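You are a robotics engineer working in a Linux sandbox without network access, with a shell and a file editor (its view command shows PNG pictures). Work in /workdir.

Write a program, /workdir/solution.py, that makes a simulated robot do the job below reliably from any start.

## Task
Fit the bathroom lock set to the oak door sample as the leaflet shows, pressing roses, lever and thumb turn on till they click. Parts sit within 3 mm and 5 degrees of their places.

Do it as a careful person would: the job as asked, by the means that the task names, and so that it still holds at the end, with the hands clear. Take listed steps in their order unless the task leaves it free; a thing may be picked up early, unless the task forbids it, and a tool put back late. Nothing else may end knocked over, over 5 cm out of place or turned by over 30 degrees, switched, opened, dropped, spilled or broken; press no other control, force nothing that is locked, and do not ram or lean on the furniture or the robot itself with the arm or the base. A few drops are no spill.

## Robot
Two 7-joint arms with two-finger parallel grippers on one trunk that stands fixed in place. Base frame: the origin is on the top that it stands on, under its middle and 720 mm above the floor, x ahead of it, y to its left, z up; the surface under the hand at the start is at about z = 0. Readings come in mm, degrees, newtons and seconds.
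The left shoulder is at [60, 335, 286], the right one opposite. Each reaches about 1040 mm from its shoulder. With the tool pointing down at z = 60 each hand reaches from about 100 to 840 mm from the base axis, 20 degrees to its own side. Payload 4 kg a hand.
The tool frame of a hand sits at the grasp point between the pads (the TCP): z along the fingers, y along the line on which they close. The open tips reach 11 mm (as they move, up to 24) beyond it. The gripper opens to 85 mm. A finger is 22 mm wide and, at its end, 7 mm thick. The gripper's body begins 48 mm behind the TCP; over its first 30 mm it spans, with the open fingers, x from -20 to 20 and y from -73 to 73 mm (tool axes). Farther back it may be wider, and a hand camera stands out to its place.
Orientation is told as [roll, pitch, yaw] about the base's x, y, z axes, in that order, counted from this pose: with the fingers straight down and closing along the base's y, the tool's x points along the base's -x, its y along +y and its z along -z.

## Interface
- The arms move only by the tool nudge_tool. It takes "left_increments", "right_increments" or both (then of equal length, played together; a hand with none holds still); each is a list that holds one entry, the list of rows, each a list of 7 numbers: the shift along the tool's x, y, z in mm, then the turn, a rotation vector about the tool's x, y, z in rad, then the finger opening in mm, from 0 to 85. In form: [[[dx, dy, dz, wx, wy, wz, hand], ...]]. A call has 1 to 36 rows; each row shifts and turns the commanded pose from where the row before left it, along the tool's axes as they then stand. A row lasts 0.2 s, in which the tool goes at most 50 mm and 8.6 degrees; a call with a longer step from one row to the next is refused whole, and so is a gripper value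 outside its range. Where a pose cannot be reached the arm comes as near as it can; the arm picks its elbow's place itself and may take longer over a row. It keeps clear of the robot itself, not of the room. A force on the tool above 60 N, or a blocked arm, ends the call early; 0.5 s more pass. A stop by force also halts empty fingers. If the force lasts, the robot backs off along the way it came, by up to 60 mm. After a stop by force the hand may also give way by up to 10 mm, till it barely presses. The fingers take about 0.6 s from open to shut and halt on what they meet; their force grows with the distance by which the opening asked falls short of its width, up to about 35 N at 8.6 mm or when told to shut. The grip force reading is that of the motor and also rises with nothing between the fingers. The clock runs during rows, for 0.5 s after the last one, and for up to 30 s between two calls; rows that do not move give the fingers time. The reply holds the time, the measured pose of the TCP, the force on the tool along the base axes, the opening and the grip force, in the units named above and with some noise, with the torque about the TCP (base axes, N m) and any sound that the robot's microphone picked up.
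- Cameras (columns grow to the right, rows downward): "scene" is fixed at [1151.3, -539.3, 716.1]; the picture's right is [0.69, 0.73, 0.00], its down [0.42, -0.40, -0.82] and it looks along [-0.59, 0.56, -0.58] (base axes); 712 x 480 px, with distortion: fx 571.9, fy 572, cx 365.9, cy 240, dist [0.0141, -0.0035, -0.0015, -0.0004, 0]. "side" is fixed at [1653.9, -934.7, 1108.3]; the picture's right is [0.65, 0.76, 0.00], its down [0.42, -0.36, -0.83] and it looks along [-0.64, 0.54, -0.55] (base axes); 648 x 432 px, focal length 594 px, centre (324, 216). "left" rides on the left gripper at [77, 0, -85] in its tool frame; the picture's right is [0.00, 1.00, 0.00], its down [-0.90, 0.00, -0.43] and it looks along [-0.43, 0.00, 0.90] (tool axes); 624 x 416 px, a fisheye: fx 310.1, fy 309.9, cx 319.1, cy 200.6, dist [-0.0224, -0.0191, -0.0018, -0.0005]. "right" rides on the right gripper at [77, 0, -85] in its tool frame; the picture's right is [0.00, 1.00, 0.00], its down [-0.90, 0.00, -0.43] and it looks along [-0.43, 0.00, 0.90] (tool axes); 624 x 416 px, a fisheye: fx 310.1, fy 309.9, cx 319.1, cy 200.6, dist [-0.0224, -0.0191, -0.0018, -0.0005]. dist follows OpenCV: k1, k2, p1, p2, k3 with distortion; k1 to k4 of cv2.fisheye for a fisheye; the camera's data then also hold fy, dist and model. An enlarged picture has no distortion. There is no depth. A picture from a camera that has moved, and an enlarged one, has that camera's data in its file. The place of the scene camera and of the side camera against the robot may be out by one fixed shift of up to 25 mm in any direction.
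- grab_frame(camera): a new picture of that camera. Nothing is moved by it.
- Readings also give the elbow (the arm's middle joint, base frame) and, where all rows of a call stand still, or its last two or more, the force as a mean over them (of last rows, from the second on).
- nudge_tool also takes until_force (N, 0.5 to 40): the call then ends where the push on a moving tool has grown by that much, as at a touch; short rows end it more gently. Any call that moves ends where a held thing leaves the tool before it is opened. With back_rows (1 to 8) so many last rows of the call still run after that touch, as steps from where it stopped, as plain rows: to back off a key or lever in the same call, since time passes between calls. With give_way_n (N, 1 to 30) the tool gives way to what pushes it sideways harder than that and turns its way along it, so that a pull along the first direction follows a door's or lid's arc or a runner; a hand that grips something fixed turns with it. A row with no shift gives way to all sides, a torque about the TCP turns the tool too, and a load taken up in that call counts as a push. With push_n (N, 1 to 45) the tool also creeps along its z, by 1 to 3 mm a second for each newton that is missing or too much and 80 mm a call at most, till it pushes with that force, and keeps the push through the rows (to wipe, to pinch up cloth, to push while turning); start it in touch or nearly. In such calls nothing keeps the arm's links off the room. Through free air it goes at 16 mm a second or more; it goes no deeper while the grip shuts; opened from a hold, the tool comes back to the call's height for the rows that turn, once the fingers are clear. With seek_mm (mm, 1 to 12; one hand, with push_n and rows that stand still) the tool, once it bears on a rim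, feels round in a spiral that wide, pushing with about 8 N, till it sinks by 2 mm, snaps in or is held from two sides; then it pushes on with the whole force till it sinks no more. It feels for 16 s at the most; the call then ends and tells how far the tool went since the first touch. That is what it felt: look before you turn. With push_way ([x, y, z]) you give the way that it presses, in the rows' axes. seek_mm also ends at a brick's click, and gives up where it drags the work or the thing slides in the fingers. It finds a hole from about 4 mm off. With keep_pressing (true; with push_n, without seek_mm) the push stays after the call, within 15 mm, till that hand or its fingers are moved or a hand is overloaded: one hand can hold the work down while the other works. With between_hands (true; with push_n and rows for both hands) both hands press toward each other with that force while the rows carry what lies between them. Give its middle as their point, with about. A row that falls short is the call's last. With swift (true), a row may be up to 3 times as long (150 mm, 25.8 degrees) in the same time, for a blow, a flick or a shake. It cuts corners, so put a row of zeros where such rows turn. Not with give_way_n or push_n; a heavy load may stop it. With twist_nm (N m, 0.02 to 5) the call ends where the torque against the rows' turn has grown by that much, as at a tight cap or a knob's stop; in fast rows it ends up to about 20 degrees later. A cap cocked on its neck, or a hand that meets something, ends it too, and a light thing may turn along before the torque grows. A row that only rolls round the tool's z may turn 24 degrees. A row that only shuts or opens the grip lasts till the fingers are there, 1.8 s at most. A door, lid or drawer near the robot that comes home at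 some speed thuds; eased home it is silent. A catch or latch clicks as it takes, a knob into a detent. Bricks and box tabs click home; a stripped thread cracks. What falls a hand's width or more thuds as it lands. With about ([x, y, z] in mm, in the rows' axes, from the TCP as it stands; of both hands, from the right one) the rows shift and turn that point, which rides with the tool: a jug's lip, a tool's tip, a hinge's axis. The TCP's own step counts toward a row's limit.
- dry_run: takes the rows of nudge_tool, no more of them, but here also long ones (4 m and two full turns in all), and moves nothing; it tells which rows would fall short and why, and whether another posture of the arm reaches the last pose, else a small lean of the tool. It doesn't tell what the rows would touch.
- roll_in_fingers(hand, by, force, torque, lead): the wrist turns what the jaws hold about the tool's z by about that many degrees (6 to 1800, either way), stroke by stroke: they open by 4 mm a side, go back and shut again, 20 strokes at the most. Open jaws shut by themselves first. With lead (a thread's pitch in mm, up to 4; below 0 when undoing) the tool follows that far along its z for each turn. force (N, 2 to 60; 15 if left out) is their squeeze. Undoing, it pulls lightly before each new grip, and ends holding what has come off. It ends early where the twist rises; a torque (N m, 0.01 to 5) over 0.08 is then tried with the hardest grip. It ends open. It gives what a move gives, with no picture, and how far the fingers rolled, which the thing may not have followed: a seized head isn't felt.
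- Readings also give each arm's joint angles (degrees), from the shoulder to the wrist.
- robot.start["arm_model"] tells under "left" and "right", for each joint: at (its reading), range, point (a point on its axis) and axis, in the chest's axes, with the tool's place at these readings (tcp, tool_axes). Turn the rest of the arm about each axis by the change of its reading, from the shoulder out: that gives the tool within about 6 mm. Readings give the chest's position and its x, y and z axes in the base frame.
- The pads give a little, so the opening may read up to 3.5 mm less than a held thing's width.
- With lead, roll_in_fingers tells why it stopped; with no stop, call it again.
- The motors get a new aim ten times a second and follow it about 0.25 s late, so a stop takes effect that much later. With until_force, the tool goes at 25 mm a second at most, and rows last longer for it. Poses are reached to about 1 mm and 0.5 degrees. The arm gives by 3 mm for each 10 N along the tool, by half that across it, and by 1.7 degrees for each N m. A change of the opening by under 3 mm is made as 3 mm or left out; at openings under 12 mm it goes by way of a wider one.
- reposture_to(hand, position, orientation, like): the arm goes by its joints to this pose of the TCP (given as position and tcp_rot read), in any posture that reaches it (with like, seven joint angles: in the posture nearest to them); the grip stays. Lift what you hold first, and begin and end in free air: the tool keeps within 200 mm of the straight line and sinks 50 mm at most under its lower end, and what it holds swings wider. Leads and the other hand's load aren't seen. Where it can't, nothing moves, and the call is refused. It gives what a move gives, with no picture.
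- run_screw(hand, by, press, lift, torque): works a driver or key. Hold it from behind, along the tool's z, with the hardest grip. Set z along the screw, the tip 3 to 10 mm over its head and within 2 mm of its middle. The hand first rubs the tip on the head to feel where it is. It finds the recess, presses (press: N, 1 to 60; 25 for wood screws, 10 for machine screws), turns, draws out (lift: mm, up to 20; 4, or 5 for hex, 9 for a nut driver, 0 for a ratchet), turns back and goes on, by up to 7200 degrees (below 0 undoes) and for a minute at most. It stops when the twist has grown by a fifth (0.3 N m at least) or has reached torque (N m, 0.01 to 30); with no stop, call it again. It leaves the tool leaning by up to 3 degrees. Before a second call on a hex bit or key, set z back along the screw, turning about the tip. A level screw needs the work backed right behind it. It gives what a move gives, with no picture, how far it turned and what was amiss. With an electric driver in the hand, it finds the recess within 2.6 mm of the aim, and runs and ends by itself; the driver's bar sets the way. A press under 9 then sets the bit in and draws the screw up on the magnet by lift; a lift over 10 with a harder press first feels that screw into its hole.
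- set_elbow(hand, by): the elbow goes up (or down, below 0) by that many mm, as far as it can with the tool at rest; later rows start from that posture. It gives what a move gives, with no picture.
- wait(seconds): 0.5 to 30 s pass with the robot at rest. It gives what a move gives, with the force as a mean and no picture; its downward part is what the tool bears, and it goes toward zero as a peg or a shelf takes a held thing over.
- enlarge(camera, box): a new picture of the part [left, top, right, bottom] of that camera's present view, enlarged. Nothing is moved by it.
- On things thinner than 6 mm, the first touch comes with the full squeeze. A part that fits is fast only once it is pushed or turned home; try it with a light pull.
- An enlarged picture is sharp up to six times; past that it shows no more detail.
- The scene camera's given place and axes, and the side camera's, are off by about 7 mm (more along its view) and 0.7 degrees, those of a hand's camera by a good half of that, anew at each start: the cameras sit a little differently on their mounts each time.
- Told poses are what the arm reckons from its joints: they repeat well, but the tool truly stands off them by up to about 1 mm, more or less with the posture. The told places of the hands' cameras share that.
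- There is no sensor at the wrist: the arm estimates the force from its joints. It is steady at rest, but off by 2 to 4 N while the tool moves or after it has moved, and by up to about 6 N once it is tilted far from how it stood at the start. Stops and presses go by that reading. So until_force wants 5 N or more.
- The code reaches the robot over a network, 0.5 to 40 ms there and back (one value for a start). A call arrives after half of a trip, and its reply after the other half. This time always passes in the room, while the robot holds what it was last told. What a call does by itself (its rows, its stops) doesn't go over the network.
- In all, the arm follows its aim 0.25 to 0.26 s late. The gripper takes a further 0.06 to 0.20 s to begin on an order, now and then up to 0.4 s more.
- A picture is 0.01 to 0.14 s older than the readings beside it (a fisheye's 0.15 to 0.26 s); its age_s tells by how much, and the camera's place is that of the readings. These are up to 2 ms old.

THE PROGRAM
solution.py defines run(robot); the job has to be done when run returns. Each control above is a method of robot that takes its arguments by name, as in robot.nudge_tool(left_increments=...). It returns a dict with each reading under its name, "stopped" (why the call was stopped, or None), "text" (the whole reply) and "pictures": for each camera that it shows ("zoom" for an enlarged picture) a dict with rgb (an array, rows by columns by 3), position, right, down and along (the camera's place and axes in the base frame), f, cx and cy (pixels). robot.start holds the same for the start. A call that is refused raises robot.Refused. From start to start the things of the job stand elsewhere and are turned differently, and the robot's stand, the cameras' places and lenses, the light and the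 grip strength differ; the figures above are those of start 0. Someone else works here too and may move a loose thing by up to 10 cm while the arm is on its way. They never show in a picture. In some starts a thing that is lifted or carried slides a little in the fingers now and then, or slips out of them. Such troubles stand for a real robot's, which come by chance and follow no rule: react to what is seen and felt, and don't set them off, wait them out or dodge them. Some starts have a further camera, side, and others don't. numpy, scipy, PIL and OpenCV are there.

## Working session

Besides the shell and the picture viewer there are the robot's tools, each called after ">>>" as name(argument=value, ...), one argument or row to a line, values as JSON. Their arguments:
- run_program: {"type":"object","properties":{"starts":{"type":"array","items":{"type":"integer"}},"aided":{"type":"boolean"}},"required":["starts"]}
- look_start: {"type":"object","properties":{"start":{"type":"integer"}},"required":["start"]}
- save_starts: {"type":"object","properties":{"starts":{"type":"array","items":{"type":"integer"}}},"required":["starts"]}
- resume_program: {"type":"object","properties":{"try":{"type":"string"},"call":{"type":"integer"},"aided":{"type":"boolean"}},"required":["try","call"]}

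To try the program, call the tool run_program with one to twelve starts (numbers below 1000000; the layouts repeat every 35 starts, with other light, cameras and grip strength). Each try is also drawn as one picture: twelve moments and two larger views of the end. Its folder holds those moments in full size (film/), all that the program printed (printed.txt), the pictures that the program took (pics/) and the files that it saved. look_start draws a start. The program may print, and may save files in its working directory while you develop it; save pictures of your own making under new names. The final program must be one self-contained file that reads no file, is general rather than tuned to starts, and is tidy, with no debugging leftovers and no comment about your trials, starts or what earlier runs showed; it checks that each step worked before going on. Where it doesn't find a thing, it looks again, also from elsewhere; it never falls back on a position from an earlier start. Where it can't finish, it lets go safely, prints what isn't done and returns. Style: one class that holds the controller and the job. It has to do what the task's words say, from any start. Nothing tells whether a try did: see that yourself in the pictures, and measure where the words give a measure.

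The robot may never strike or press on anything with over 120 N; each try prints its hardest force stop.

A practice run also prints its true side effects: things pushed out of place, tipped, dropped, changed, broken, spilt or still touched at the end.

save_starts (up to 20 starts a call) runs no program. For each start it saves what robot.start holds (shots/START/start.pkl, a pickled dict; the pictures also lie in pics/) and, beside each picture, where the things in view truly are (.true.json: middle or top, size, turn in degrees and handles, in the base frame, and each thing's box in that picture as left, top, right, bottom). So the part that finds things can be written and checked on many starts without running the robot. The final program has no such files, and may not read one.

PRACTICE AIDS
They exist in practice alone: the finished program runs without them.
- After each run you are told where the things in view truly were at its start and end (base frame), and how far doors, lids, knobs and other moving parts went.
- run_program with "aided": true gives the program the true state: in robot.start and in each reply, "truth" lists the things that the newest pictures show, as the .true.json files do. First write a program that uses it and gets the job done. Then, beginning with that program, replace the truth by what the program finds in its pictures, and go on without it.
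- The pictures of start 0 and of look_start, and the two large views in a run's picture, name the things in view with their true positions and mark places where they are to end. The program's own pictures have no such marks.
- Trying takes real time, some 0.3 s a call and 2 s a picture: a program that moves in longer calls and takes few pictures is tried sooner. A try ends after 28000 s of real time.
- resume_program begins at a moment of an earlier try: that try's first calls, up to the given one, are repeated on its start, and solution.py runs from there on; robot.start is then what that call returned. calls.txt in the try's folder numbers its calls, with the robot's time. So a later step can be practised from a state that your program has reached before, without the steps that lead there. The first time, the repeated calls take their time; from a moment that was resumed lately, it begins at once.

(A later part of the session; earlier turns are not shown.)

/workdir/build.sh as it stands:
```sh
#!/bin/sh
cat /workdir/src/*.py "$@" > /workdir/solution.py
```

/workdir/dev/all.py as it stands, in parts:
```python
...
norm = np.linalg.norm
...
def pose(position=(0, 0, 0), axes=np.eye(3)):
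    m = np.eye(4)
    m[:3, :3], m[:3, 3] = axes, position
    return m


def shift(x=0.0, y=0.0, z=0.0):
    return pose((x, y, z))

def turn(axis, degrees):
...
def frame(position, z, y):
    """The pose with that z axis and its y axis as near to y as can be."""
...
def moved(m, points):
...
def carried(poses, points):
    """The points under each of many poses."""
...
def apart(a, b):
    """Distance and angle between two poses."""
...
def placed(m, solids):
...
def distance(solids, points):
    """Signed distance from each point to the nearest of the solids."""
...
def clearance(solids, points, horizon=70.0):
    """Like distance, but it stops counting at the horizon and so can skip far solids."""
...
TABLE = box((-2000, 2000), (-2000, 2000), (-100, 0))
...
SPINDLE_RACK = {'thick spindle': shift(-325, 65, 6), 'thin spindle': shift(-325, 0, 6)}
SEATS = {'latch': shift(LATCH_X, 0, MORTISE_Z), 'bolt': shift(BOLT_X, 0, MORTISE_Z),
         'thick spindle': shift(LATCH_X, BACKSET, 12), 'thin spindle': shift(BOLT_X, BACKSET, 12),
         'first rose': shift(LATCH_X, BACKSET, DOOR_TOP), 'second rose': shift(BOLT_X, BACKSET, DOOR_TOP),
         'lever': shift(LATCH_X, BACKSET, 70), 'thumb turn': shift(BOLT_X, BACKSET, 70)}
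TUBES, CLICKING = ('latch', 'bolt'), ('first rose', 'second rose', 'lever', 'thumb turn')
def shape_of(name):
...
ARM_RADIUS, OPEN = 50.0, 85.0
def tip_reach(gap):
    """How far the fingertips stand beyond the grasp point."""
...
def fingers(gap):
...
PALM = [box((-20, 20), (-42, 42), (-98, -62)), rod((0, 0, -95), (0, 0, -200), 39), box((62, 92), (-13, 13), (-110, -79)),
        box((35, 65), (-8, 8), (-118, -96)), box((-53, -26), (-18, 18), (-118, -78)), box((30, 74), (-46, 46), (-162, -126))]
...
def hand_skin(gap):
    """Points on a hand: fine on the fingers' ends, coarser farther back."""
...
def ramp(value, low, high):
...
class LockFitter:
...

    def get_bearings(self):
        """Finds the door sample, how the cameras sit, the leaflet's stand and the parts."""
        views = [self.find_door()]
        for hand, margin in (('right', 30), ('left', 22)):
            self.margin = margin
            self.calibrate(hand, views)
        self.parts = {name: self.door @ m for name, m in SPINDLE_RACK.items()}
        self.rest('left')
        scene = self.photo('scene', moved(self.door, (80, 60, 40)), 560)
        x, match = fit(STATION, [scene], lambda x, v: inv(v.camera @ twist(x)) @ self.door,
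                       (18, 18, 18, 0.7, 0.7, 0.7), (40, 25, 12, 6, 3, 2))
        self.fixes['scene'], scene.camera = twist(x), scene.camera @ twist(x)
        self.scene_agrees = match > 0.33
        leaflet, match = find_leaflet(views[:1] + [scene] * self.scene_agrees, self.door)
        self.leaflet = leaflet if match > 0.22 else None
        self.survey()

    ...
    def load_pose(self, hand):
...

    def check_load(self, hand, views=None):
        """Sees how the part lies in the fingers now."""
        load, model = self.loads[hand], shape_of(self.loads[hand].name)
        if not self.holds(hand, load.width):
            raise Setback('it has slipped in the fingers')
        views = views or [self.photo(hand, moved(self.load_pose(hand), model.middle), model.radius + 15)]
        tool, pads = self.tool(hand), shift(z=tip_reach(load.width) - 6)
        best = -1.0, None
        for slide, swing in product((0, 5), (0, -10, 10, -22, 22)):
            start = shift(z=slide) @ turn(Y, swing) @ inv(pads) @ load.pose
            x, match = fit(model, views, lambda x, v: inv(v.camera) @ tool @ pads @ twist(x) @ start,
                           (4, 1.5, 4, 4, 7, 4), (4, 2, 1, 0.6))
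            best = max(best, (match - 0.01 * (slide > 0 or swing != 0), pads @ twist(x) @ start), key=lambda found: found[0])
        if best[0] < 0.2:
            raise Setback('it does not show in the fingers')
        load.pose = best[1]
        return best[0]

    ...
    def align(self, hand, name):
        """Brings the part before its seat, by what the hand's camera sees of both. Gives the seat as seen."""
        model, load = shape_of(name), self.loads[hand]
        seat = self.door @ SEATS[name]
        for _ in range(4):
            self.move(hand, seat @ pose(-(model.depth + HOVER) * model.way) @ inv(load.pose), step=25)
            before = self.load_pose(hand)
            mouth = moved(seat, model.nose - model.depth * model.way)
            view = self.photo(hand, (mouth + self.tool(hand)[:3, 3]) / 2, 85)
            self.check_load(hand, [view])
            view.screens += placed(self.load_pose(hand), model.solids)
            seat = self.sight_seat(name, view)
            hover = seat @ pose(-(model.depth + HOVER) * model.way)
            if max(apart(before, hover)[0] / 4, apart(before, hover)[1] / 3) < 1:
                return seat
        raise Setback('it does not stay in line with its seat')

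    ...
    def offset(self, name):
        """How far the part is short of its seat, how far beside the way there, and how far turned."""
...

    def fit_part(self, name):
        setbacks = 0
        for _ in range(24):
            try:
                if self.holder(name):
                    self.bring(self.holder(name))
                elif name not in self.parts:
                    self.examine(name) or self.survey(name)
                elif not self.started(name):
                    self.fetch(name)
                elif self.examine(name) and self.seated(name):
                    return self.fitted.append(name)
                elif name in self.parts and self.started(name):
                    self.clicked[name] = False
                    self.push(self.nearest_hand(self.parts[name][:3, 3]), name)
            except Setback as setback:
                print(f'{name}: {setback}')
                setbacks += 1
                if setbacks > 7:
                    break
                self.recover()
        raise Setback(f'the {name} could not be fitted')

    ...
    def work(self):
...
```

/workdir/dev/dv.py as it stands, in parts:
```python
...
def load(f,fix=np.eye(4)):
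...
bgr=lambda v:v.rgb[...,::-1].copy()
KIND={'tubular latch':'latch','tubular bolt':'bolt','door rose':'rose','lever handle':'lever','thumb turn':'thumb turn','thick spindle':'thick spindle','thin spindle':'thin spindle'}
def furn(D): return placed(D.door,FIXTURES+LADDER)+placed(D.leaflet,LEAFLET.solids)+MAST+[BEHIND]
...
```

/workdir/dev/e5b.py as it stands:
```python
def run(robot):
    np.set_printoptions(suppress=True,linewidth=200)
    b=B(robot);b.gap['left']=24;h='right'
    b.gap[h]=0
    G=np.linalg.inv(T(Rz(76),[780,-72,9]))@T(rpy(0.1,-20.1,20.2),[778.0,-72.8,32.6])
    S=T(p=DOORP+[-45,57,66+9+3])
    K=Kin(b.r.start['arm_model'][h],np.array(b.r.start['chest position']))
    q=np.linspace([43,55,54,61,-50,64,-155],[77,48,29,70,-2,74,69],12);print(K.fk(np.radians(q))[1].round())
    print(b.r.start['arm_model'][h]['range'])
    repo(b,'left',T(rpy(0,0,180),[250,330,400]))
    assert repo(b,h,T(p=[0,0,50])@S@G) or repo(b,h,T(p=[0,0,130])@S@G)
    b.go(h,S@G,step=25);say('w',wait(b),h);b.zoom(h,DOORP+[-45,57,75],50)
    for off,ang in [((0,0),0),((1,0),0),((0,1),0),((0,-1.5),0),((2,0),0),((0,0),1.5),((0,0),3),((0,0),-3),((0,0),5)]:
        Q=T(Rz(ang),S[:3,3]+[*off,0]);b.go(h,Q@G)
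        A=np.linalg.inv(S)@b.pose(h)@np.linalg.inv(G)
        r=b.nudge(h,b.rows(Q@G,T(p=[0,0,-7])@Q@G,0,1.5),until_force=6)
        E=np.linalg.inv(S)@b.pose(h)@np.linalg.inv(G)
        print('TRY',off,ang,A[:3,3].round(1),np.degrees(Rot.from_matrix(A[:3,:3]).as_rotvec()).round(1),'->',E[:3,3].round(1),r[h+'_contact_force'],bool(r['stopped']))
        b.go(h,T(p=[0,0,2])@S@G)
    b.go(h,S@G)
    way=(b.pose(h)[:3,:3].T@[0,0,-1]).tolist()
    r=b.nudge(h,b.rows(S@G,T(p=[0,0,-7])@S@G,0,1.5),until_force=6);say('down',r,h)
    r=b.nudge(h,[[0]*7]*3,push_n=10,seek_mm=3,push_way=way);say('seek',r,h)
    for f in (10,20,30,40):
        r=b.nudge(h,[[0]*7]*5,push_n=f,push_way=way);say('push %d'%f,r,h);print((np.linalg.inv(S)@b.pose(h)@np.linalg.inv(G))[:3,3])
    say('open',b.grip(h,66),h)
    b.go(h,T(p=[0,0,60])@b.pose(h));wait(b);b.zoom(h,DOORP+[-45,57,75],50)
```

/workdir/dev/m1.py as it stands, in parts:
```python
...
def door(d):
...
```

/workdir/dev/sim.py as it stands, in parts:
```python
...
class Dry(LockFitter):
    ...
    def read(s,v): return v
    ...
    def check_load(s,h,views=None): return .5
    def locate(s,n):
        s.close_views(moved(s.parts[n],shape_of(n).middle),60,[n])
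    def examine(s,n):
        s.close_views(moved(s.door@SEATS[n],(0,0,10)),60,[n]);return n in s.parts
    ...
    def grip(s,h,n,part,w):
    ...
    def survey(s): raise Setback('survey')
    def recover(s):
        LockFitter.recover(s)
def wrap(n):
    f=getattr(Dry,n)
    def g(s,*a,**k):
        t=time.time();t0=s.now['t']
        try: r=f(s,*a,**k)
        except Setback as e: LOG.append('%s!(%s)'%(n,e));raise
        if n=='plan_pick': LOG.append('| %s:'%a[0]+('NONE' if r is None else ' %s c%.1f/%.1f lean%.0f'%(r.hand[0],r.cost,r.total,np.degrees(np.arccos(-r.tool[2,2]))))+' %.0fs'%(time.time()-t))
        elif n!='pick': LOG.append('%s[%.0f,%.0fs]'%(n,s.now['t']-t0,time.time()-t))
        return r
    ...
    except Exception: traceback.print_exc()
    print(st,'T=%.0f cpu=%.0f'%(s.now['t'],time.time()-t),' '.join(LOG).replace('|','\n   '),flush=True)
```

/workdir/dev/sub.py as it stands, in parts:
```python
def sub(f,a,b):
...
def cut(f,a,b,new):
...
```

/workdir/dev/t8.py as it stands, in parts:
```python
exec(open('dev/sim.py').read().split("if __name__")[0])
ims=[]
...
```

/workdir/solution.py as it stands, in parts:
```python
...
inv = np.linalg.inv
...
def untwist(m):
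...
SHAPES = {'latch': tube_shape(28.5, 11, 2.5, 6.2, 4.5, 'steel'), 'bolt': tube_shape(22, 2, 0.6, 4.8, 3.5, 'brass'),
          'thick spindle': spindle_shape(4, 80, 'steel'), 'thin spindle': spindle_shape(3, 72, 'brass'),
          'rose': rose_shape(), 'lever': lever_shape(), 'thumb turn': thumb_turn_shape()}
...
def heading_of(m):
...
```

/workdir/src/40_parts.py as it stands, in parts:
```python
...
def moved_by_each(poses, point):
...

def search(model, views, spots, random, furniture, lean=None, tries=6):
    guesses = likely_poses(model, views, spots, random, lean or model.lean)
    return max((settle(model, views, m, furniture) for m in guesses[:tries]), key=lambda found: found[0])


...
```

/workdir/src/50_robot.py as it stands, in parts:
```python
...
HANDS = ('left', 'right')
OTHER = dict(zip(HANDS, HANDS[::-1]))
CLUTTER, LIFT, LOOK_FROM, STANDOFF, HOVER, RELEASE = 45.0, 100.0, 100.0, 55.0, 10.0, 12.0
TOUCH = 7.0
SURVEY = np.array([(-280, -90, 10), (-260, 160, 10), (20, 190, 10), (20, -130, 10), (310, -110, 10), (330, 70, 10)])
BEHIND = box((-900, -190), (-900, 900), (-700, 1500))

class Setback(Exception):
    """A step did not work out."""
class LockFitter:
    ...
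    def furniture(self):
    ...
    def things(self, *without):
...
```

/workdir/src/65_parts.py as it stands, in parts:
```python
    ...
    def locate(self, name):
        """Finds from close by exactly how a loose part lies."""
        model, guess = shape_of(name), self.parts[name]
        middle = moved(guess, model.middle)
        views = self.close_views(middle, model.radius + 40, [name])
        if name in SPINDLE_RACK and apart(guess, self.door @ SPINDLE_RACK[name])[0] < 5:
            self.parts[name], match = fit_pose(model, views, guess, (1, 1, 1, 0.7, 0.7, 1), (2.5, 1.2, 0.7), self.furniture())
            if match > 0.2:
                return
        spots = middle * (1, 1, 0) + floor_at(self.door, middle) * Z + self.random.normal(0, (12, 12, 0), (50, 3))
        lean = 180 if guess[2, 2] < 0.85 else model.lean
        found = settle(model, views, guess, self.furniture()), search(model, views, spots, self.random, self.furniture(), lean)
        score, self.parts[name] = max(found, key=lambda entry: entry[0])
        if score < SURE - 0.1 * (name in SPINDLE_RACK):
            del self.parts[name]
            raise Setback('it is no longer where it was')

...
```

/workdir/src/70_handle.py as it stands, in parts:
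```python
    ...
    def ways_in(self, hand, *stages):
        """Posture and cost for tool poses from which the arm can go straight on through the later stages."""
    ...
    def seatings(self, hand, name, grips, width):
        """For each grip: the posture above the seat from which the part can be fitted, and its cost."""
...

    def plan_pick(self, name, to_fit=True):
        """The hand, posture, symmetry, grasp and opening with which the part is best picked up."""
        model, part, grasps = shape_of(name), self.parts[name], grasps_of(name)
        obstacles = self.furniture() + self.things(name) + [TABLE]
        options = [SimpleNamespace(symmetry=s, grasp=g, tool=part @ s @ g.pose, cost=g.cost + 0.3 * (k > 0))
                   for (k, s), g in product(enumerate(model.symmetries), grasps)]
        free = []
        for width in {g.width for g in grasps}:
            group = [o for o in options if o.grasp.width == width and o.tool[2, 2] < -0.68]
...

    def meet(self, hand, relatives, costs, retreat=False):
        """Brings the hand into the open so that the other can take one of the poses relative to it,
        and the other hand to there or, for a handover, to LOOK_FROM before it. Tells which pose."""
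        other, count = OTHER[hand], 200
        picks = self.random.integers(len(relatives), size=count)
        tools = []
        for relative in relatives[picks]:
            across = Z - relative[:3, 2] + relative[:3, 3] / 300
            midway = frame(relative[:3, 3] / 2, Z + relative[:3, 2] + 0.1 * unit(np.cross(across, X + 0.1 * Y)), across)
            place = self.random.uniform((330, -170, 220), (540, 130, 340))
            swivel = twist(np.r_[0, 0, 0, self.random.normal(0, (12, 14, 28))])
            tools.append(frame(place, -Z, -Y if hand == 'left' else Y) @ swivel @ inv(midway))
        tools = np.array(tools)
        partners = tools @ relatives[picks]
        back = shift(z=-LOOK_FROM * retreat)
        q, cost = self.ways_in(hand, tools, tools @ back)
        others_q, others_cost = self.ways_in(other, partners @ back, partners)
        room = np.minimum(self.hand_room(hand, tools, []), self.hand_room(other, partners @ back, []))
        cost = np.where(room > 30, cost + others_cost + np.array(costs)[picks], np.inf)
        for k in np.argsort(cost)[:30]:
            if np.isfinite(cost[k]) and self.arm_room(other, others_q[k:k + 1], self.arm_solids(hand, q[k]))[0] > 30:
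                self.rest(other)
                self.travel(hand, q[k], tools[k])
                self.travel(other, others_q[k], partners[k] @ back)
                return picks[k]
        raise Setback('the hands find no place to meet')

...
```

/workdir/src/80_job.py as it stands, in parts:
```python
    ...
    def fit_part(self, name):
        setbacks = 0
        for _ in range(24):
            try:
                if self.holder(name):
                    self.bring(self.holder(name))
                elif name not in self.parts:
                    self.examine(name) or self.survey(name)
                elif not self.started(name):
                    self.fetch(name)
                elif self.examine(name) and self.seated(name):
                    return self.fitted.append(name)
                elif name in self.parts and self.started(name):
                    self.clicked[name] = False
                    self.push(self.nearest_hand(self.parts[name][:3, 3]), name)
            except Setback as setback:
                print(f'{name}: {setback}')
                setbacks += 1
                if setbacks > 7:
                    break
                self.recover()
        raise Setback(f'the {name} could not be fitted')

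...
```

View /workdir/v/a.png

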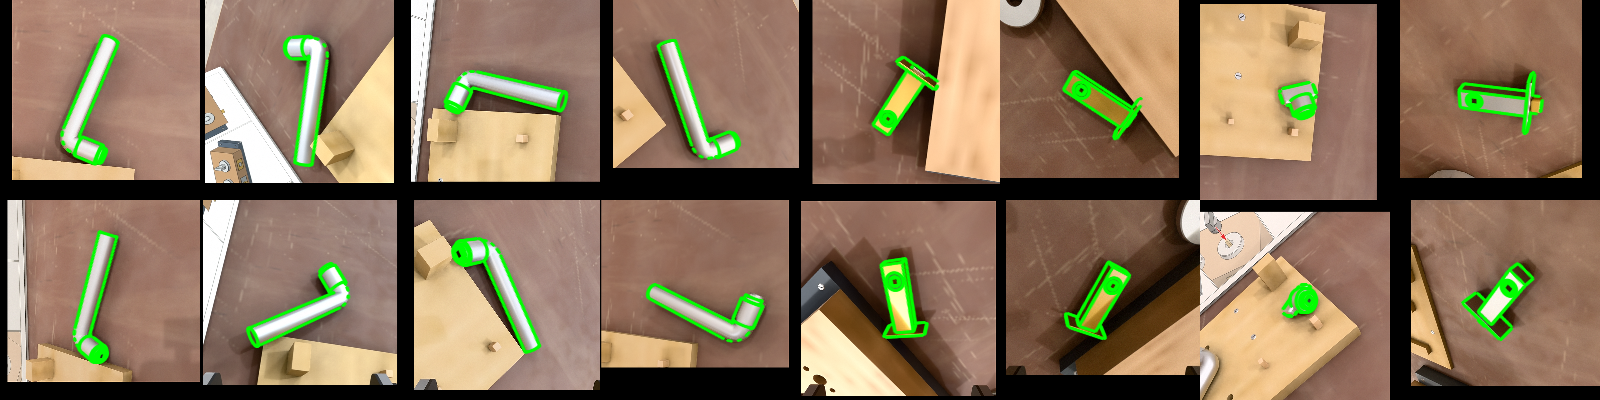

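```bash
cd /workdir; cat > src/45_grasps.py <<'EOF'


# ---------------------------------------------------------------- grasps (tool poses in a part's axes)

Grasp = namedtuple('Grasp', 'pose width cost fits')


def around(axis, vector, step=15):
    return [moved(turn(axis, a), vector) for a in range(0, 180, step)]


def from_above(point, closing, width, depth, tilts, cost=0.0):
    """Grasps both ways round and tilted about the closing line, with the fingers' lowest corner depth below the point."""
    for way, tilt in product((1, -1), sorted({k * t for t in tilts for k in (1, -1)})):
        angle = np.radians(abs(tilt))
        beyond = (depth - 11 * np.sin(angle)) / np.cos(angle)
        m = frame(point, -Z, way * closing) @ turn(Y, tilt) @ shift(z=beyond - tip_reach(width))
        yield Grasp(m, width, cost + abs(tilt) / 14, True)


def pads_only(name, grasp):
    """Whether the hand keeps clear of the part, but for its pads."""
    gap = grasp.width + 4
    points = hand_skin(gap) + (tip_reach(grasp.width) - tip_reach(gap)) * Z
    return distance(shape_of(name).solids, moved(grasp.pose, points)).min() > 1.2


@lru_cache
def fitting_grasps(name):
    """The grasps in which a part can be put into its seat."""
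    if name in TUBES:
        grasps = [g._replace(cost=g.cost + 1.5 * (g.pose[1, 0] > 0))
                  for y in (17, 20, 24) for g in from_above(y * Y, X, 20, 6.5, (0, 10, 20), (y - 17) / 5)]
    elif name in SPINDLE_RACK:
        width, _, length = 2 * shape_of(name).solids[0].half
        grasps = [g for closing in (X, Y) for g in from_above((length - 7) * Z, closing, int(width), 6.5, (0, 12, 24))]
    elif name == 'lever':
        grasps = from_above((0, 8, 40.5), X, 18, 12.5, (0, 10))
    elif name == 'thumb turn':
        grasps = from_above(26 * Z, X, 9, 6, (0, 10))
    else:
        grasps = [g for closing in around(Z, X) for g in from_above(4.5 * Z, closing, 52, 3.2, (0, 10, 19))]
    return [g for g in grasps if pads_only(name, g)]


def pinch_lines(name):
    """Middle, direction and length of lines along which a part can be pinched, and how poor a hold that is."""
    if name in TUBES:
        plate = int(2 * shape_of(name).solids[1].half[0])
        lines = [(y * Y, way, width, abs(y - 35) / 30) for y in (20, 35, 50, 66) for way, width in ((X, 20), (Z, 16))]
        return lines + [(1.5 * Y, X, plate, 3)] + [(35.5 * Y, Y, 75, 2)] * (name == 'bolt')
    if name in SPINDLE_RACK:
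        width, _, length = 2 * shape_of(name).solids[0].half
        return [(share * length * Z, way, int(width), 0) for share in (0.15, 0.35, 0.5, 0.65, 0.85) for way in (X, Y)]
    if name == 'lever':
        return ([((0, y, 40.5), way, 18, abs(y - 60) / 25) for y in range(18, 110, 15) for way in around(Y, X, 10)]
                + [(16 * Z, way, 21, 2.5) for way in around(Z, X, 10)])
    if name == 'thumb turn':
        return ([(23 * Z, Y, 36, 0), (26 * Z, X, 9, 1), (16.5 * Z, Z, 32, 2)]
                + [(z * Z, way, 23, 1) for z in (7, 11) for way in around(Z, X, 10)])
    return [(4 * Z, way, 52, 0) for way in around(Z, X)]


def rough_grasps(name, part):
    """Grasps that serve only to lift a part that lies in the given pose."""
    down = -part[2, :3]
    for point, closing, width, cost in pinch_lines(name):
        if abs(closing @ down) < 0.4:
            for way, lean, depth, side in product((1, -1), range(-55, 56, 11), (2.5, 4.5, 7), (0, -6, 6)):
                across = frame(point, down - (closing @ down) * closing, way * closing)
                m = across @ turn(Y, lean) @ shift(side, 0, depth - tip_reach(width))
                yield Grasp(m, width, cost + abs(lean) / 25 + 5 / depth + abs(side) / 8 - 0.7, False)


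def hand_gap(tools, gap, solids):
    """For each tool pose, how far a hand with that finger gap keeps from the solids."""
    points = hand_skin(round(gap))
    coarse = 3.0 * (points[:, 2] < tip_reach(round(gap)) - 26)
    return np.concatenate([(clearance(solids, carried(some, points), 16) - coarse).min(1)
                           for some in np.array_split(tools, len(tools) // 100 + 1)])


def spread_for(width, play):
    return min(width + 2 * play, OPEN)


def approach_room(tool, width, obstacles):
    """The widest opening with which the hand gets to the tool pose, and the room that it has; or None."""
    if hand_gap(tool[None], width, obstacles + [TABLE])[0] > 1.2:
        for play in (9, 6, 4):
            way_in = np.array([tool @ shift(z=-back) for back in (0, 8, 20, 50)])
            if hand_gap(way_in, spread_for(width, play), obstacles + [TABLE]).min() > 1.2:
                return spread_for(width, play), hand_gap(way_in[1:], spread_for(width, play), obstacles).min()
    return None


def takeovers(name, grip, width):
    """The fitting grasps that a second hand can take while the first holds the part in that grip:
    each with its cost and with the symmetry that it goes by."""
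    giver = placed(grip, fingers(round(width)) + fingers(min(round(width) + 14, OPEN)) + PALM)
    found = []
    for symmetry, g in product(shape_of(name).symmetries, fitting_grasps(name)):
        tool = symmetry @ g.pose
        if tool[:3, 2] @ grip[:3, 2] > 0.75:
            continue
        room = hand_gap(tool[None], g.width, giver)[0]
        if room > 2:
            way_in = np.array([tool @ shift(z=-back) for back in (0, 12, 30)])
            way_out = np.array([grip @ shift(z=-back) for back in (12, 30)])
            room = min(room, hand_gap(way_in, spread_for(g.width, 6), giver).min(),
                       hand_gap(way_out, spread_for(width, 7), placed(tool, fingers(g.width) + PALM)).min())
        if room > 2:
            found.append((g.cost + 2 * ramp(room, 8, 2), symmetry, g))
    return sorted(found, key=lambda entry: entry[0])


def suits_fitting(name, grip):
    """Whether a grip, as it has turned out, is near enough to one that serves to fit the part."""
    round_part = name.endswith('rose')
    for g in fitting_grasps(name):
        tips = [m @ shift(z=tip_reach(g.width)) for m in (g.pose, grip)]
        if norm((tips[0] - tips[1])[:3, 3]) < 6.5 and apart(*tips)[1] < 14 + 3 * round_part:
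            return True
    return False
EOF
cat > /tmp/e.py <<'EOF'
exec(open('dev/sub.py').read())
f='src/70_handle.py'
cut(f,'    def plan_pick(','    def meet(','''    def pick_options(self, name, options):
        """Of the pairs of symmetry and grasp, the cheapest ones with which a hand can lift the part."""
        part, obstacles = self.parts[name], self.furniture() + self.things(name)
        options = sorted(options, key=lambda option: option[1].cost)
        tools = np.reshape([part @ symmetry @ g.pose for symmetry, g in options], (-1, 4, 4))
        tips = np.array([[(x, k * (g.width / 2 + 9), tip_reach(g.width)) for x in (-11, 11) for k in (1, -1)] for _, g in options])
        possible = (tools[:, 2, 2] < -0.5) & (carried(tools, tips.reshape(-1, 4, 3))[..., 2].min(1) > 0.8)
        plans, rooms = [], {}
        for hand in HANDS:
            wrists = moved_by_each(tools, -310 * Z) - self.chains[hand].points[1]
            free = []
            for k in np.flatnonzero(possible & (norm(wrists, axis=1) < 728)):
                grasp = options[k][1]
                if k not in rooms:
                    rooms[k] = (grasp.fits or pads_only(name, grasp)) and approach_room(tools[k], grasp.width, obstacles)
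                free += [k] * bool(rooms[k])
                if len(free) == 150:
                    break
            if free:
                q, cost = self.ways_in(hand, tools[free] @ shift(z=-LOOK_FROM), tools[free], shift(z=LIFT) @ tools[free])
                for k, posture, effort in zip(free, q, cost):
                    (symmetry, grasp), (opening, room) = options[k], rooms[k]
                    effort += grasp.cost + 2 * ramp(room, 8, 1) + 2 * ramp(opening - grasp.width, 16, 8) + 3 * (1 + tools[k, 2, 2])
                    plans.append(SimpleNamespace(hand=hand, q=posture, tool=tools[k], symmetry=symmetry, grasp=grasp,
                                                 opening=opening, cost=effort))
        return sorted((plan for plan in plans if np.isfinite(plan.cost)), key=lambda plan: plan.cost)

    def plan_pick(self, name, to_fit=True):
        """How the part is best picked up: in a grasp that fits it, else in one that the other hand
        can take it from, else in any grasp that lets it be laid down in the open."""
        fitting = fitting_grasps(name)
        seat_costs = {hand: dict(zip(map(id, fitting), self.seatings(hand, name, np.array([g.pose for g in fitting]), fitting[0].width)[1]))
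                      for hand in HANDS}
        direct = self.pick_options(name, product(shape_of(name).symmetries, fitting))
        best = min(((p.cost + to_fit * min(seat_costs[p.hand][id(p.grasp)], RELAY), p) for p in direct),
                   key=lambda entry: entry[0], default=(np.inf, None))
        if best[0] < HANDOVER + 1:
            return best[1]
        rough = self.pick_options(name, [(np.eye(4), g) for g in rough_grasps(name, self.parts[name])])
        for plan in sorted(direct + rough, key=lambda p: p.cost):
            total = plan.cost + to_fit * RELAY
            if to_fit and plan.cost + HANDOVER < best[0]:
                total = min([total] + [plan.cost + HANDOVER + cost + seat_costs[OTHER[plan.hand]][id(g)]
                                       for cost, _, g in takeovers(name, plan.grasp.pose, plan.grasp.width)])
            best = min(best, (total, plan), key=lambda entry: entry[0])
        if best[1]: best[1].total = best[0]
        return best[1]

''')
sub('src/50_robot.py','TOUCH = 7.0\n','TOUCH = 7.0\nHANDOVER, RELAY = 6.0, 14.0\n')
f='src/40_parts.py'
sub(f,'def search(model','''def bedded(model, m, supports):
    """The pose raised or lowered a little, so that the part rests on what is under it."""
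    gap = distance(supports, moved(m, model.points[model.normals @ m[2, :3] < -0.5])).min()
    return shift(z=-gap) @ m if abs(gap) < 3.5 else m


def search(model''')
sub('src/65_parts.py',"""        score, self.parts[name] = max(found, key=lambda entry: entry[0])
""","""        score, part = max(found, key=lambda entry: entry[0])
        self.parts[name] = bedded(model, part, self.furniture() + [TABLE])
""")
sub('src/80_job.py','self.examine(name) or self.survey(name)','self.examine(name) or self.survey()')
f='dev/sim.py'
sub(f,"    def locate(s,n):\n","    def locate(s,n):\n        s.parts[n]=bedded(shape_of(n),s.parts[n],s.furniture()+[TABLE])\n")
sub(f,"        LockFitter.recover(s)\n","        raise Setback('stop')\n")
sub(f,"r.total,","getattr(r,'total',0),")
sub(f,"' '.join(LOG).replace('|','\\n   ')","' '.join(LOG)")
sub(f,"        elif n!='pick': LOG","        elif n in('insert','find_lugs'): pass\n        elif n!='pick': LOG")
sub(f,"'| %s:'%a[0]","'| %s:'%a[0][:7]")
EOF
python3 /tmp/e.py
export OMP_NUM_THREADS=1 OPENBLAS_NUM_THREADS=1; (timeout 550 python3 dev/sim.py 2 3 8 11 12 0 > /tmp/o1 2>&1 &) ; timeout 550 python3 dev/sim.py 19 22 24 26 30 14 > /tmp/o2 2>&1; sleep 20; cat /tmp/o1 /tmp/o2 | grep -v "is fitted" | sed 's/| thi[^|]*//g; s/| first[^|]*| second[^|]*//'
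```

```text
2 T=414 cpu=24 | latch: l c0.6/0.0 lean4 0s | bolt: l c0.3/0.0 lean12 0s | lever: l c6.3/13.5 lean44 2s hand_over[23,1s] | thumb t: r c0.2/6.9 lean0 2s hand_over[20,1s]
3 T=443 cpu=27 | latch: l c1.7/0.0 lean6 0s | bolt: r c3.3/0.0 lean1 0s | lever: l c3.6/10.7 lean12 4s hand_over[21,0s] | thumb t: l c0.2/6.9 lean0 2s hand_over[20,0s]
8 T=469 cpu=26 | latch: l c0.4/0.0 lean4 0s | bolt: l c3.3/0.0 lean6 0s | lever: l c5.3/19.3 lean24 1s put_down[9,0s] | lever: l c0.6/7.6 lean1 2s hand_over[19,0s] | thumb t: l c0.4/7.2 lean1 2s hand_over[19,0s]
11 T=490 cpu=26 | latch: l c1.3/0.0 lean4 0s | bolt: r c3.3/10.0 lean11 1s hand_over[26,1s] | lever: l c3.3/10.6 lean24 4s hand_over[23,0s] | thumb t: r c6.3/13.7 lean47 1s hand_over[25,1s]
12 T=454 cpu=26 | latch: l c0.5/0.0 lean4 0s | bolt: r c0.3/0.0 lean4 0s | lever: l c0.7/7.9 lean3 4s hand_over[19,0s] | thumb t: r c2.3/9.0 lean1 2s hand_over[24,0s]
0 T=451 cpu=23 | latch: l c1.1/0.0 lean3 0s | bolt: l c0.4/0.0 lean4 0s | lever: l c0.9/8.1 lean6 4s hand_over[21,0s] | thumb t: r c0.3/7.0 lean1 1s hand_over[20,0s]
19 T=439 cpu=25 | latch: l c2.0/0.0 lean9 0s | bolt: l c0.7/0.0 lean4 0s | lever: l c0.4/7.6 lean3 3s hand_over[20,1s] | thumb t: l c3.7/10.1 lean24 1s hand_over[22,0s]
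22 T=508 cpu=30 | latch: r c2.5/10.3 lean22 2s hand_over[23,0s] | bolt: l c1.1/0.0 lean4 0s | lever: r c0.6/7.6 lean2 2s hand_over[21,0s] | thumb t: r c2.1/9.2 lean9 3s hand_over[25,1s]
thumb turn: the fingers cannot get at it
stop
Not fitted: thumb turn
24 T=371 cpu=20 | latch: l c0.5/0.0 lean1 0s | bolt: r c0.8/0.0 lean4 0s | lever: r c6.1/15.1 lean28 1s hand_over[18,1s] | thumb t:NONE 1s make_room!(the fingers cannot get at it)
26 T=486 cpu=25 | latch: r c1.0/0.0 lean4 0s | bolt: l c6.5/13.3 lean12 1s hand_over[26,1s] | lever: r c0.7/7.7 lean6 2s hand_over[22,0s] | thumb t: r c2.4/9.4 lean9 1s hand_over[21,0s]
30 T=471 cpu=28 | latch: r c0.9/7.5 lean0 2s hand_over[30,1s] | bolt: l c0.4/0.0 lean4 0s | lever: l c2.8/9.9 lean18 4s hand_over[21,0s] | thumb t: l c0.5/7.4 lean0 2s hand_over[21,1s]
14 T=461 cpu=24 | latch: r c0.4/0.0 lean4 0s | bolt: r c1.6/0.0 lean4 0s | lever: l c0.9/8.6 lean11 4s hand_over[22,0s] | thumb t: r c1.1/7.8 lean11 1s hand_over[20,0s]
```

```bash
cd /workdir; df -h . | tail -1; du -sh runs; python3 - <<'EOF'
import json,glob
f=glob.glob('/workdir/shots/0/pics/*scene*.true.json')[0]
for t in json.load(open(f))['things'][:3]: print(t)
EOF
cat > dev/debug.py <<'EOF'


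import pickle, time, traceback, os
np.set_printoptions(suppress=True, precision=1, linewidth=250)
KIND = {'tubular latch': 'latch', 'tubular bolt': 'bolt', 'door rose': 'rose', 'lever handle': 'lever', 'thumb turn': 'thumb turn', 'thick spindle': 'thick spindle', 'thin spindle': 'thin spindle'}
def slim(v):
    return dict(rgb=cv2.imencode('.jpg', v.rgb, [cv2.IMWRITE_JPEG_QUALITY, 97, cv2.IMWRITE_JPEG_SAMPLING_FACTOR, cv2.IMWRITE_JPEG_SAMPLING_FACTOR_444])[1], **{k: x for k, x in vars(v).items() if k not in ('rgb', 'blurs', 'screens', 'metal')}, screens=[tuple(s) for s in v.screens])
class Debug(LockFitter):
    calls, depth, shots = 0, 0, 0
    def log(s, *a):
        with open('log.txt', 'a') as f: print('%4.0f c%d%s' % (s.now['t'], s.calls, ' ' * s.depth), *a, file=f)
    def call(s, control, **k):
        try: r = LockFitter.call(s, control, **k)
        except s.robot.Refused as e: s.log('REFUSED', control, e); raise
        s.calls += 1
        if r.get('truth') and control == 'enlarge': s.truth = r['truth']
        if r.get('heard') or r.get('stopped'):
            s.log('  >', control, 'heard', r.get('heard'), '|', str(r.get('stopped'))[:110])
        if 'seek_mm' in k: s.log('  >', r['text'][:300].replace('\n', ' '))
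        return r
    def photo(s, c, p, r):
        v = LockFitter.photo(s, c, p, r)
        if v is None: s.log('NO VIEW', c); return v
        v.truth, v.number = getattr(s, 'truth', []), s.shots
        os.makedirs('views', exist_ok=True)
        pickle.dump(dict(view=slim(v), door=s.door, leaflet=s.leaflet, parts=dict(s.parts), fitted=list(s.fitted), tools={h: s.tool(h) for h in HANDS}, loads={h: l and dict(vars(l)) for h, l in s.loads.items()}, point=p, stack=[f.name for f in traceback.extract_stack() if f.name in TRACED]), open('views/%03d.pkl' % s.shots, 'wb'))
        s.shots += 1
        return v
    def err(s, name, m):
        sh = shape_of(name); c = moved(m, sh.middle)
        ts = [t for t in getattr(s, 'truth', []) if t['name'] in KIND and SHAPES[KIND[t['name']]] is sh and 'centre' in t]
        if not ts: return ''
        t = min(ts, key=lambda t: norm(c - t['centre']))
        return 'err %s tilt %.0f/%.0f yaw %.0f' % (c - t['centre'], np.degrees(np.arccos(np.clip(m[2, 2], -1, 1))), t.get('tilt', 0), (heading_of(m) - t['yaw'] + 90) % 180 - 90)
    def save(s):
        pickle.dump({k: v for k, v in vars(s).items() if k not in ('robot', 'now', 'cameras')} | {'cameras': {n: slim(v) for n, v in s.cameras.items()}}, open('state%d.pkl' % s.calls, 'wb'))
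    def after(s, n, a, r, before):
        if n == 'check_load':
            l = s.loads[a[0]]; return 'm%.2f change %s gap %.1f %s' % (r, untwist(inv(pose(l.pose[:3, 3])) @ l.pose @ inv(before) @ pose(l.pose[:3, 3])), s.gap(a[0]), s.err(l.name, s.load_pose(a[0])))
        if n in ('locate', 'examine') and a[0] in s.parts: return '%s %s %s' % (r, np.array(s.offset(a[0])), s.err(a[0], s.parts[a[0]]))
        if n == 'survey': return ' '.join('%s%s' % (k[:7], moved(inv(s.door) @ m, shape_of(k).middle).round()) for k, m in s.parts.items())
        if n == 'plan_pick': return r and '%s cost %.1f lean %.0f w%d open %d fits %s' % (r.hand, r.cost, np.degrees(np.arccos(-r.tool[2, 2])), r.grasp.width, r.opening, r.grasp.fits)
        if n == 'sight_seat': return untwist(inv(s.door @ SEATS[a[0]]) @ r)
        if n == 'find_lugs': return s.err(s.loads[a[0]].name, s.load_pose(a[0]))
        if n in ('feel', 'seek'): return '%s short %s F %s' % (r, (inv(s.door) @ a[1])[:3, 3] - (inv(s.door) @ s.tool(a[0]))[:3, 3] if n == 'feel' else '', np.array(s.now[a[0] + '_contact_force']))
        if n == 'grip': return 'gap %.1f' % s.gap(a[0])
        if n == 'get_bearings': return 'door %s %.1f scene %s leaflet %s' % (s.door[:3, 3], heading_of(s.door), s.scene_agrees, s.leaflet is not None)
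        return r if isinstance(r, (float, bool, np.floating)) else ''
TRACED = 'get_bearings calibrate survey locate examine plan_pick pick hand_over find_lugs put_down insert push align sight_seat slide_in seek feel check_load grip make_room recover fit_part'.split()
def traced(n):
    f = getattr(LockFitter, n)
    def g(s, *a, **k):
        before = s.loads[a[0]].pose if n == 'check_load' else None
        words = ' '.join(x for x in a if isinstance(x, str)); first = s.shots
        if n in ('fit_part', 'insert', 'hand_over', 'find_lugs'): s.save()
        s.depth += 1
        try: r = f(s, *a, **k)
        except Setback as e: s.depth -= 1; s.log('!!', n, words, e); raise
        s.depth -= 1
        s.log(n, words, 'v%d-%d' % (first, s.shots - 1) if s.shots > first else '', s.after(n, a, r, before))
        return r
    setattr(Debug, n, g)
for n_ in TRACED:
    if hasattr(LockFitter, n_): traced(n_)
def run(robot):
    s = Debug(robot)
    try: s.work()
    except Exception: s.log(traceback.format_exc()); print(traceback.format_exc()[-600:])
    s.log('END cpu %.0f' % time.process_time())
EOF
./build.sh dev/debug.py; python3 -c "import ast;ast.parse(open('solution.py').read())"
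```

```text
/dev/vda        252G  2.3G   79G   3% /
686M	runs
{'name': 'tubular latch', 'centre': [304.0, -29.0, 11.0], 'size': [57.0, 84.0, 25.0], 'yaw': 103.0, 'tilt': 4, 'foot_top_z': [-5.0, 26.0], 'box': [249, 235, 287, 261]}
{'name': 'thick spindle', 'centre': [105.0, 115.0, 46.0], 'size': [8.0, 8.0, 80.0], 'yaw': 0.0, 'tilt': 0, 'foot_top_z': [6.0, 86.0], 'box': [263, 158, 269, 183]}
{'name': 'tubular bolt', 'centre': [168.0, -47.0, 10.0], 'size': [44.0, 75.0, 25.0], 'yaw': 21.0, 'tilt': 4, 'foot_top_z': [-5.0, 25.0], 'box': [205, 212, 239, 237]}
```

>>> run_program(
  starts=[0,12,14],
  aided=true,
)

```text
start 0: the program ran to its end; ended at 649 s after 331 calls; force stops 0; side effects: none; picture: runs/021_start0/film.png
truly, at the start (base frame, mm): tubular latch middle [304.0, -29.0, 11.0], turned 103.0 degrees; thick spindle middle [105.0, 115.0, 46.0], turned 0.0 degrees; tubular bolt middle [168.0, -47.0, 10.0], turned 21.0 degrees; thin spindle middle [105.0, 50.0, 42.0], turned 0.0 degrees; door rose middle [780.0, -72.0, 9.0], turned 76.0 degrees; door rose middle [635.0, 165.0, 10.0], turned -174.0 degrees; lever handle middle [724.0, 96.0, 24.0], turned 8.0 degrees; thumb turn middle [488.0, -36.0, 10.0], turned 153.0 degrees
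truly, at the end (base frame, mm): tubular latch middle [385.0, 80.0, 44.0], turned 1.0 degrees; thick spindle middle [385.0, 106.0, 52.0], turned 1.0 degrees; tubular bolt middle [470.0, 84.0, 44.0], turned 0.0 degrees; thin spindle middle [470.0, 105.0, 48.0], turned -90.0 degrees; door rose middle [780.0, -72.0, 9.0], turned 76.0 degrees; door rose middle [635.0, 165.0, 10.0], turned -174.0 degrees; lever handle middle [724.0, 96.0, 24.0], turned 8.0 degrees; thumb turn middle [488.0, -36.0, 10.0], turned 153.0 degrees; step ladder middle [430.0, 650.0, 175.0], turned 90.0 degrees
thin spindle: it is not where it was
thin spindle: it is no longer where it was
thin spindle: the fingers cannot get at it
thin spindle: the fingers cannot get at it
thin spindle: it is no longer where it was
thin spindle: the fingers cannot get at it
thin spindle: the fingers cannot get at it
thin spindle: it is no longer where it was
the thin spindle could not be fitted
Not fitted: thin spindle, first rose, second rose, lever, thumb turn

start 12: the program ran to its end; ended at 586 s after 327 calls; force stops 0; side effects: none; picture: runs/021_start12/film.png
truly, at the start (base frame, mm): tubular latch middle [326.0, -121.0, 11.0], turned 23.0 degrees; thick spindle middle [155.0, 115.0, 46.0], turned 0.0 degrees; tubular bolt middle [487.0, -43.0, 10.0], turned -155.0 degrees; thin spindle middle [155.0, 50.0, 42.0], turned 0.0 degrees; door rose middle [789.0, -28.0, 9.0], turned 120.0 degrees; door rose middle [579.0, -22.0, 9.0], turned 108.0 degrees; lever handle middle [688.0, 116.0, 24.0], turned -160.0 degrees; thumb turn middle [417.0, -5.0, 10.0], turned 30.0 degrees; step ladder middle [480.0, 650.0, 175.0], turned 90.0 degrees; lock set leaflet middle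 [828.0, 301.0, 133.0], turned 0.0 degrees
truly, at the end (base frame, mm): tubular latch middle [435.0, 78.0, 44.0], turned 1.0 degrees; thick spindle middle [435.0, 105.0, 62.0], turned 1.0 degrees; tubular bolt middle [520.0, 86.0, 44.0], turned 0.0 degrees; thin spindle middle [155.0, 50.0, 42.0], turned 0.0 degrees; door rose middle [789.0, -28.0, 9.0], turned 120.0 degrees; door rose middle [505.0, -8.0, 9.0], turned 107.0 degrees; lever handle middle [688.0, 116.0, 24.0], turned -160.0 degrees; thumb turn middle [417.0, -5.0, 10.0], turned 30.0 degrees; step ladder middle [480.0, 650.0, 175.0], turned 90.0 degrees
thick spindle: the right hand did not arrive: stopped in row 6 (right hand): the held thing left the tool; the commanded pose is now the measured one
thick spindle: the right arm may not go there: it found no way there; nothing moved
thick spindle: the right arm may not go there: it found no way there; nothing moved
thick spindle: the right arm may not go there: it found no way there; nothing moved
thick spindle: the right arm may not go there: it found no way there; nothing moved
thick spindle: the right arm may not go there: it found no way there; nothing moved
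thick spindle: it is no longer where it was
thick spindle: it is no longer where it was
the thick spindle could not be fitted
Not fitted: thick spindle, thin spindle, first rose, second rose, lever, thumb turn

start 14: the program ran to its end; ended at 909 s after 473 calls; force stops 0; side effects: none; picture: runs/021_start14/film.png
truly, at the start (base frame, mm): tubular latch middle [385.0, -119.0, 11.0], turned -85.0 degrees; thick spindle middle [155.0, 115.0, 46.0], turned 0.0 degrees; tubular bolt middle [65.0, 139.0, 10.0], turned -28.0 degrees; thin spindle middle [155.0, 50.0, 42.0], turned 0.0 degrees; door rose middle [507.0, -26.0, 9.0], turned 46.0 degrees; door rose middle [474.0, 207.0, 9.0], turned 12.0 degrees; lever handle middle [754.0, 130.0, 24.0], turned 100.0 degrees; thumb turn middle [727.0, -36.0, 10.0], turned -132.0 degrees; step ladder middle [480.0, 650.0, 175.0], turned 90.0 degrees; lock set leaflet middle [748.0, 305.0, 133.0], turned -1.0 degrees
truly, at the end (base frame, mm): tubular latch middle [435.0, 81.0, 44.0], turned 0.0 degrees; thick spindle middle [435.0, 107.0, 52.0], turned 90.0 degrees; tubular bolt middle [520.0, 86.0, 44.0], turned 0.0 degrees; thin spindle middle [521.0, 138.0, 69.0], turned 91.0 degrees; door rose middle [507.0, -26.0, 9.0], turned 46.0 degrees; door rose middle [474.0, 207.0, 9.0], turned 12.0 degrees; lever handle middle [754.0, 130.0, 24.0], turned 100.0 degrees; thumb turn middle [727.0, -36.0, 10.0], turned -132.0 degrees; step ladder middle [480.0, 650.0, 175.0], turned 90.0 degrees
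thick spindle: the left hand did not arrive: stopped (left hand): the held thing left the tool; the commanded pose is now the measured one
thick spindle: the fingers did not get it
thick spindle: the second hand met something
thick spindle: the second hand met something
thick spindle: the fingers did not get it
thick spindle: it stops 41 mm short
thin spindle: the fingers cannot get at it
thin spindle: the fingers cannot get at it
thin spindle: the fingers cannot get at it
thin spindle: the fingers cannot get at it
thin spindle: the fingers cannot get at it
thin spindle: the fingers cannot get at it
thin spindle: the fingers cannot get at it
thin spindle: the fingers cannot get at it
the thin spindle could not be fitted
Not fitted: thin spindle, first rose, second rose, lever, thumb turn
```

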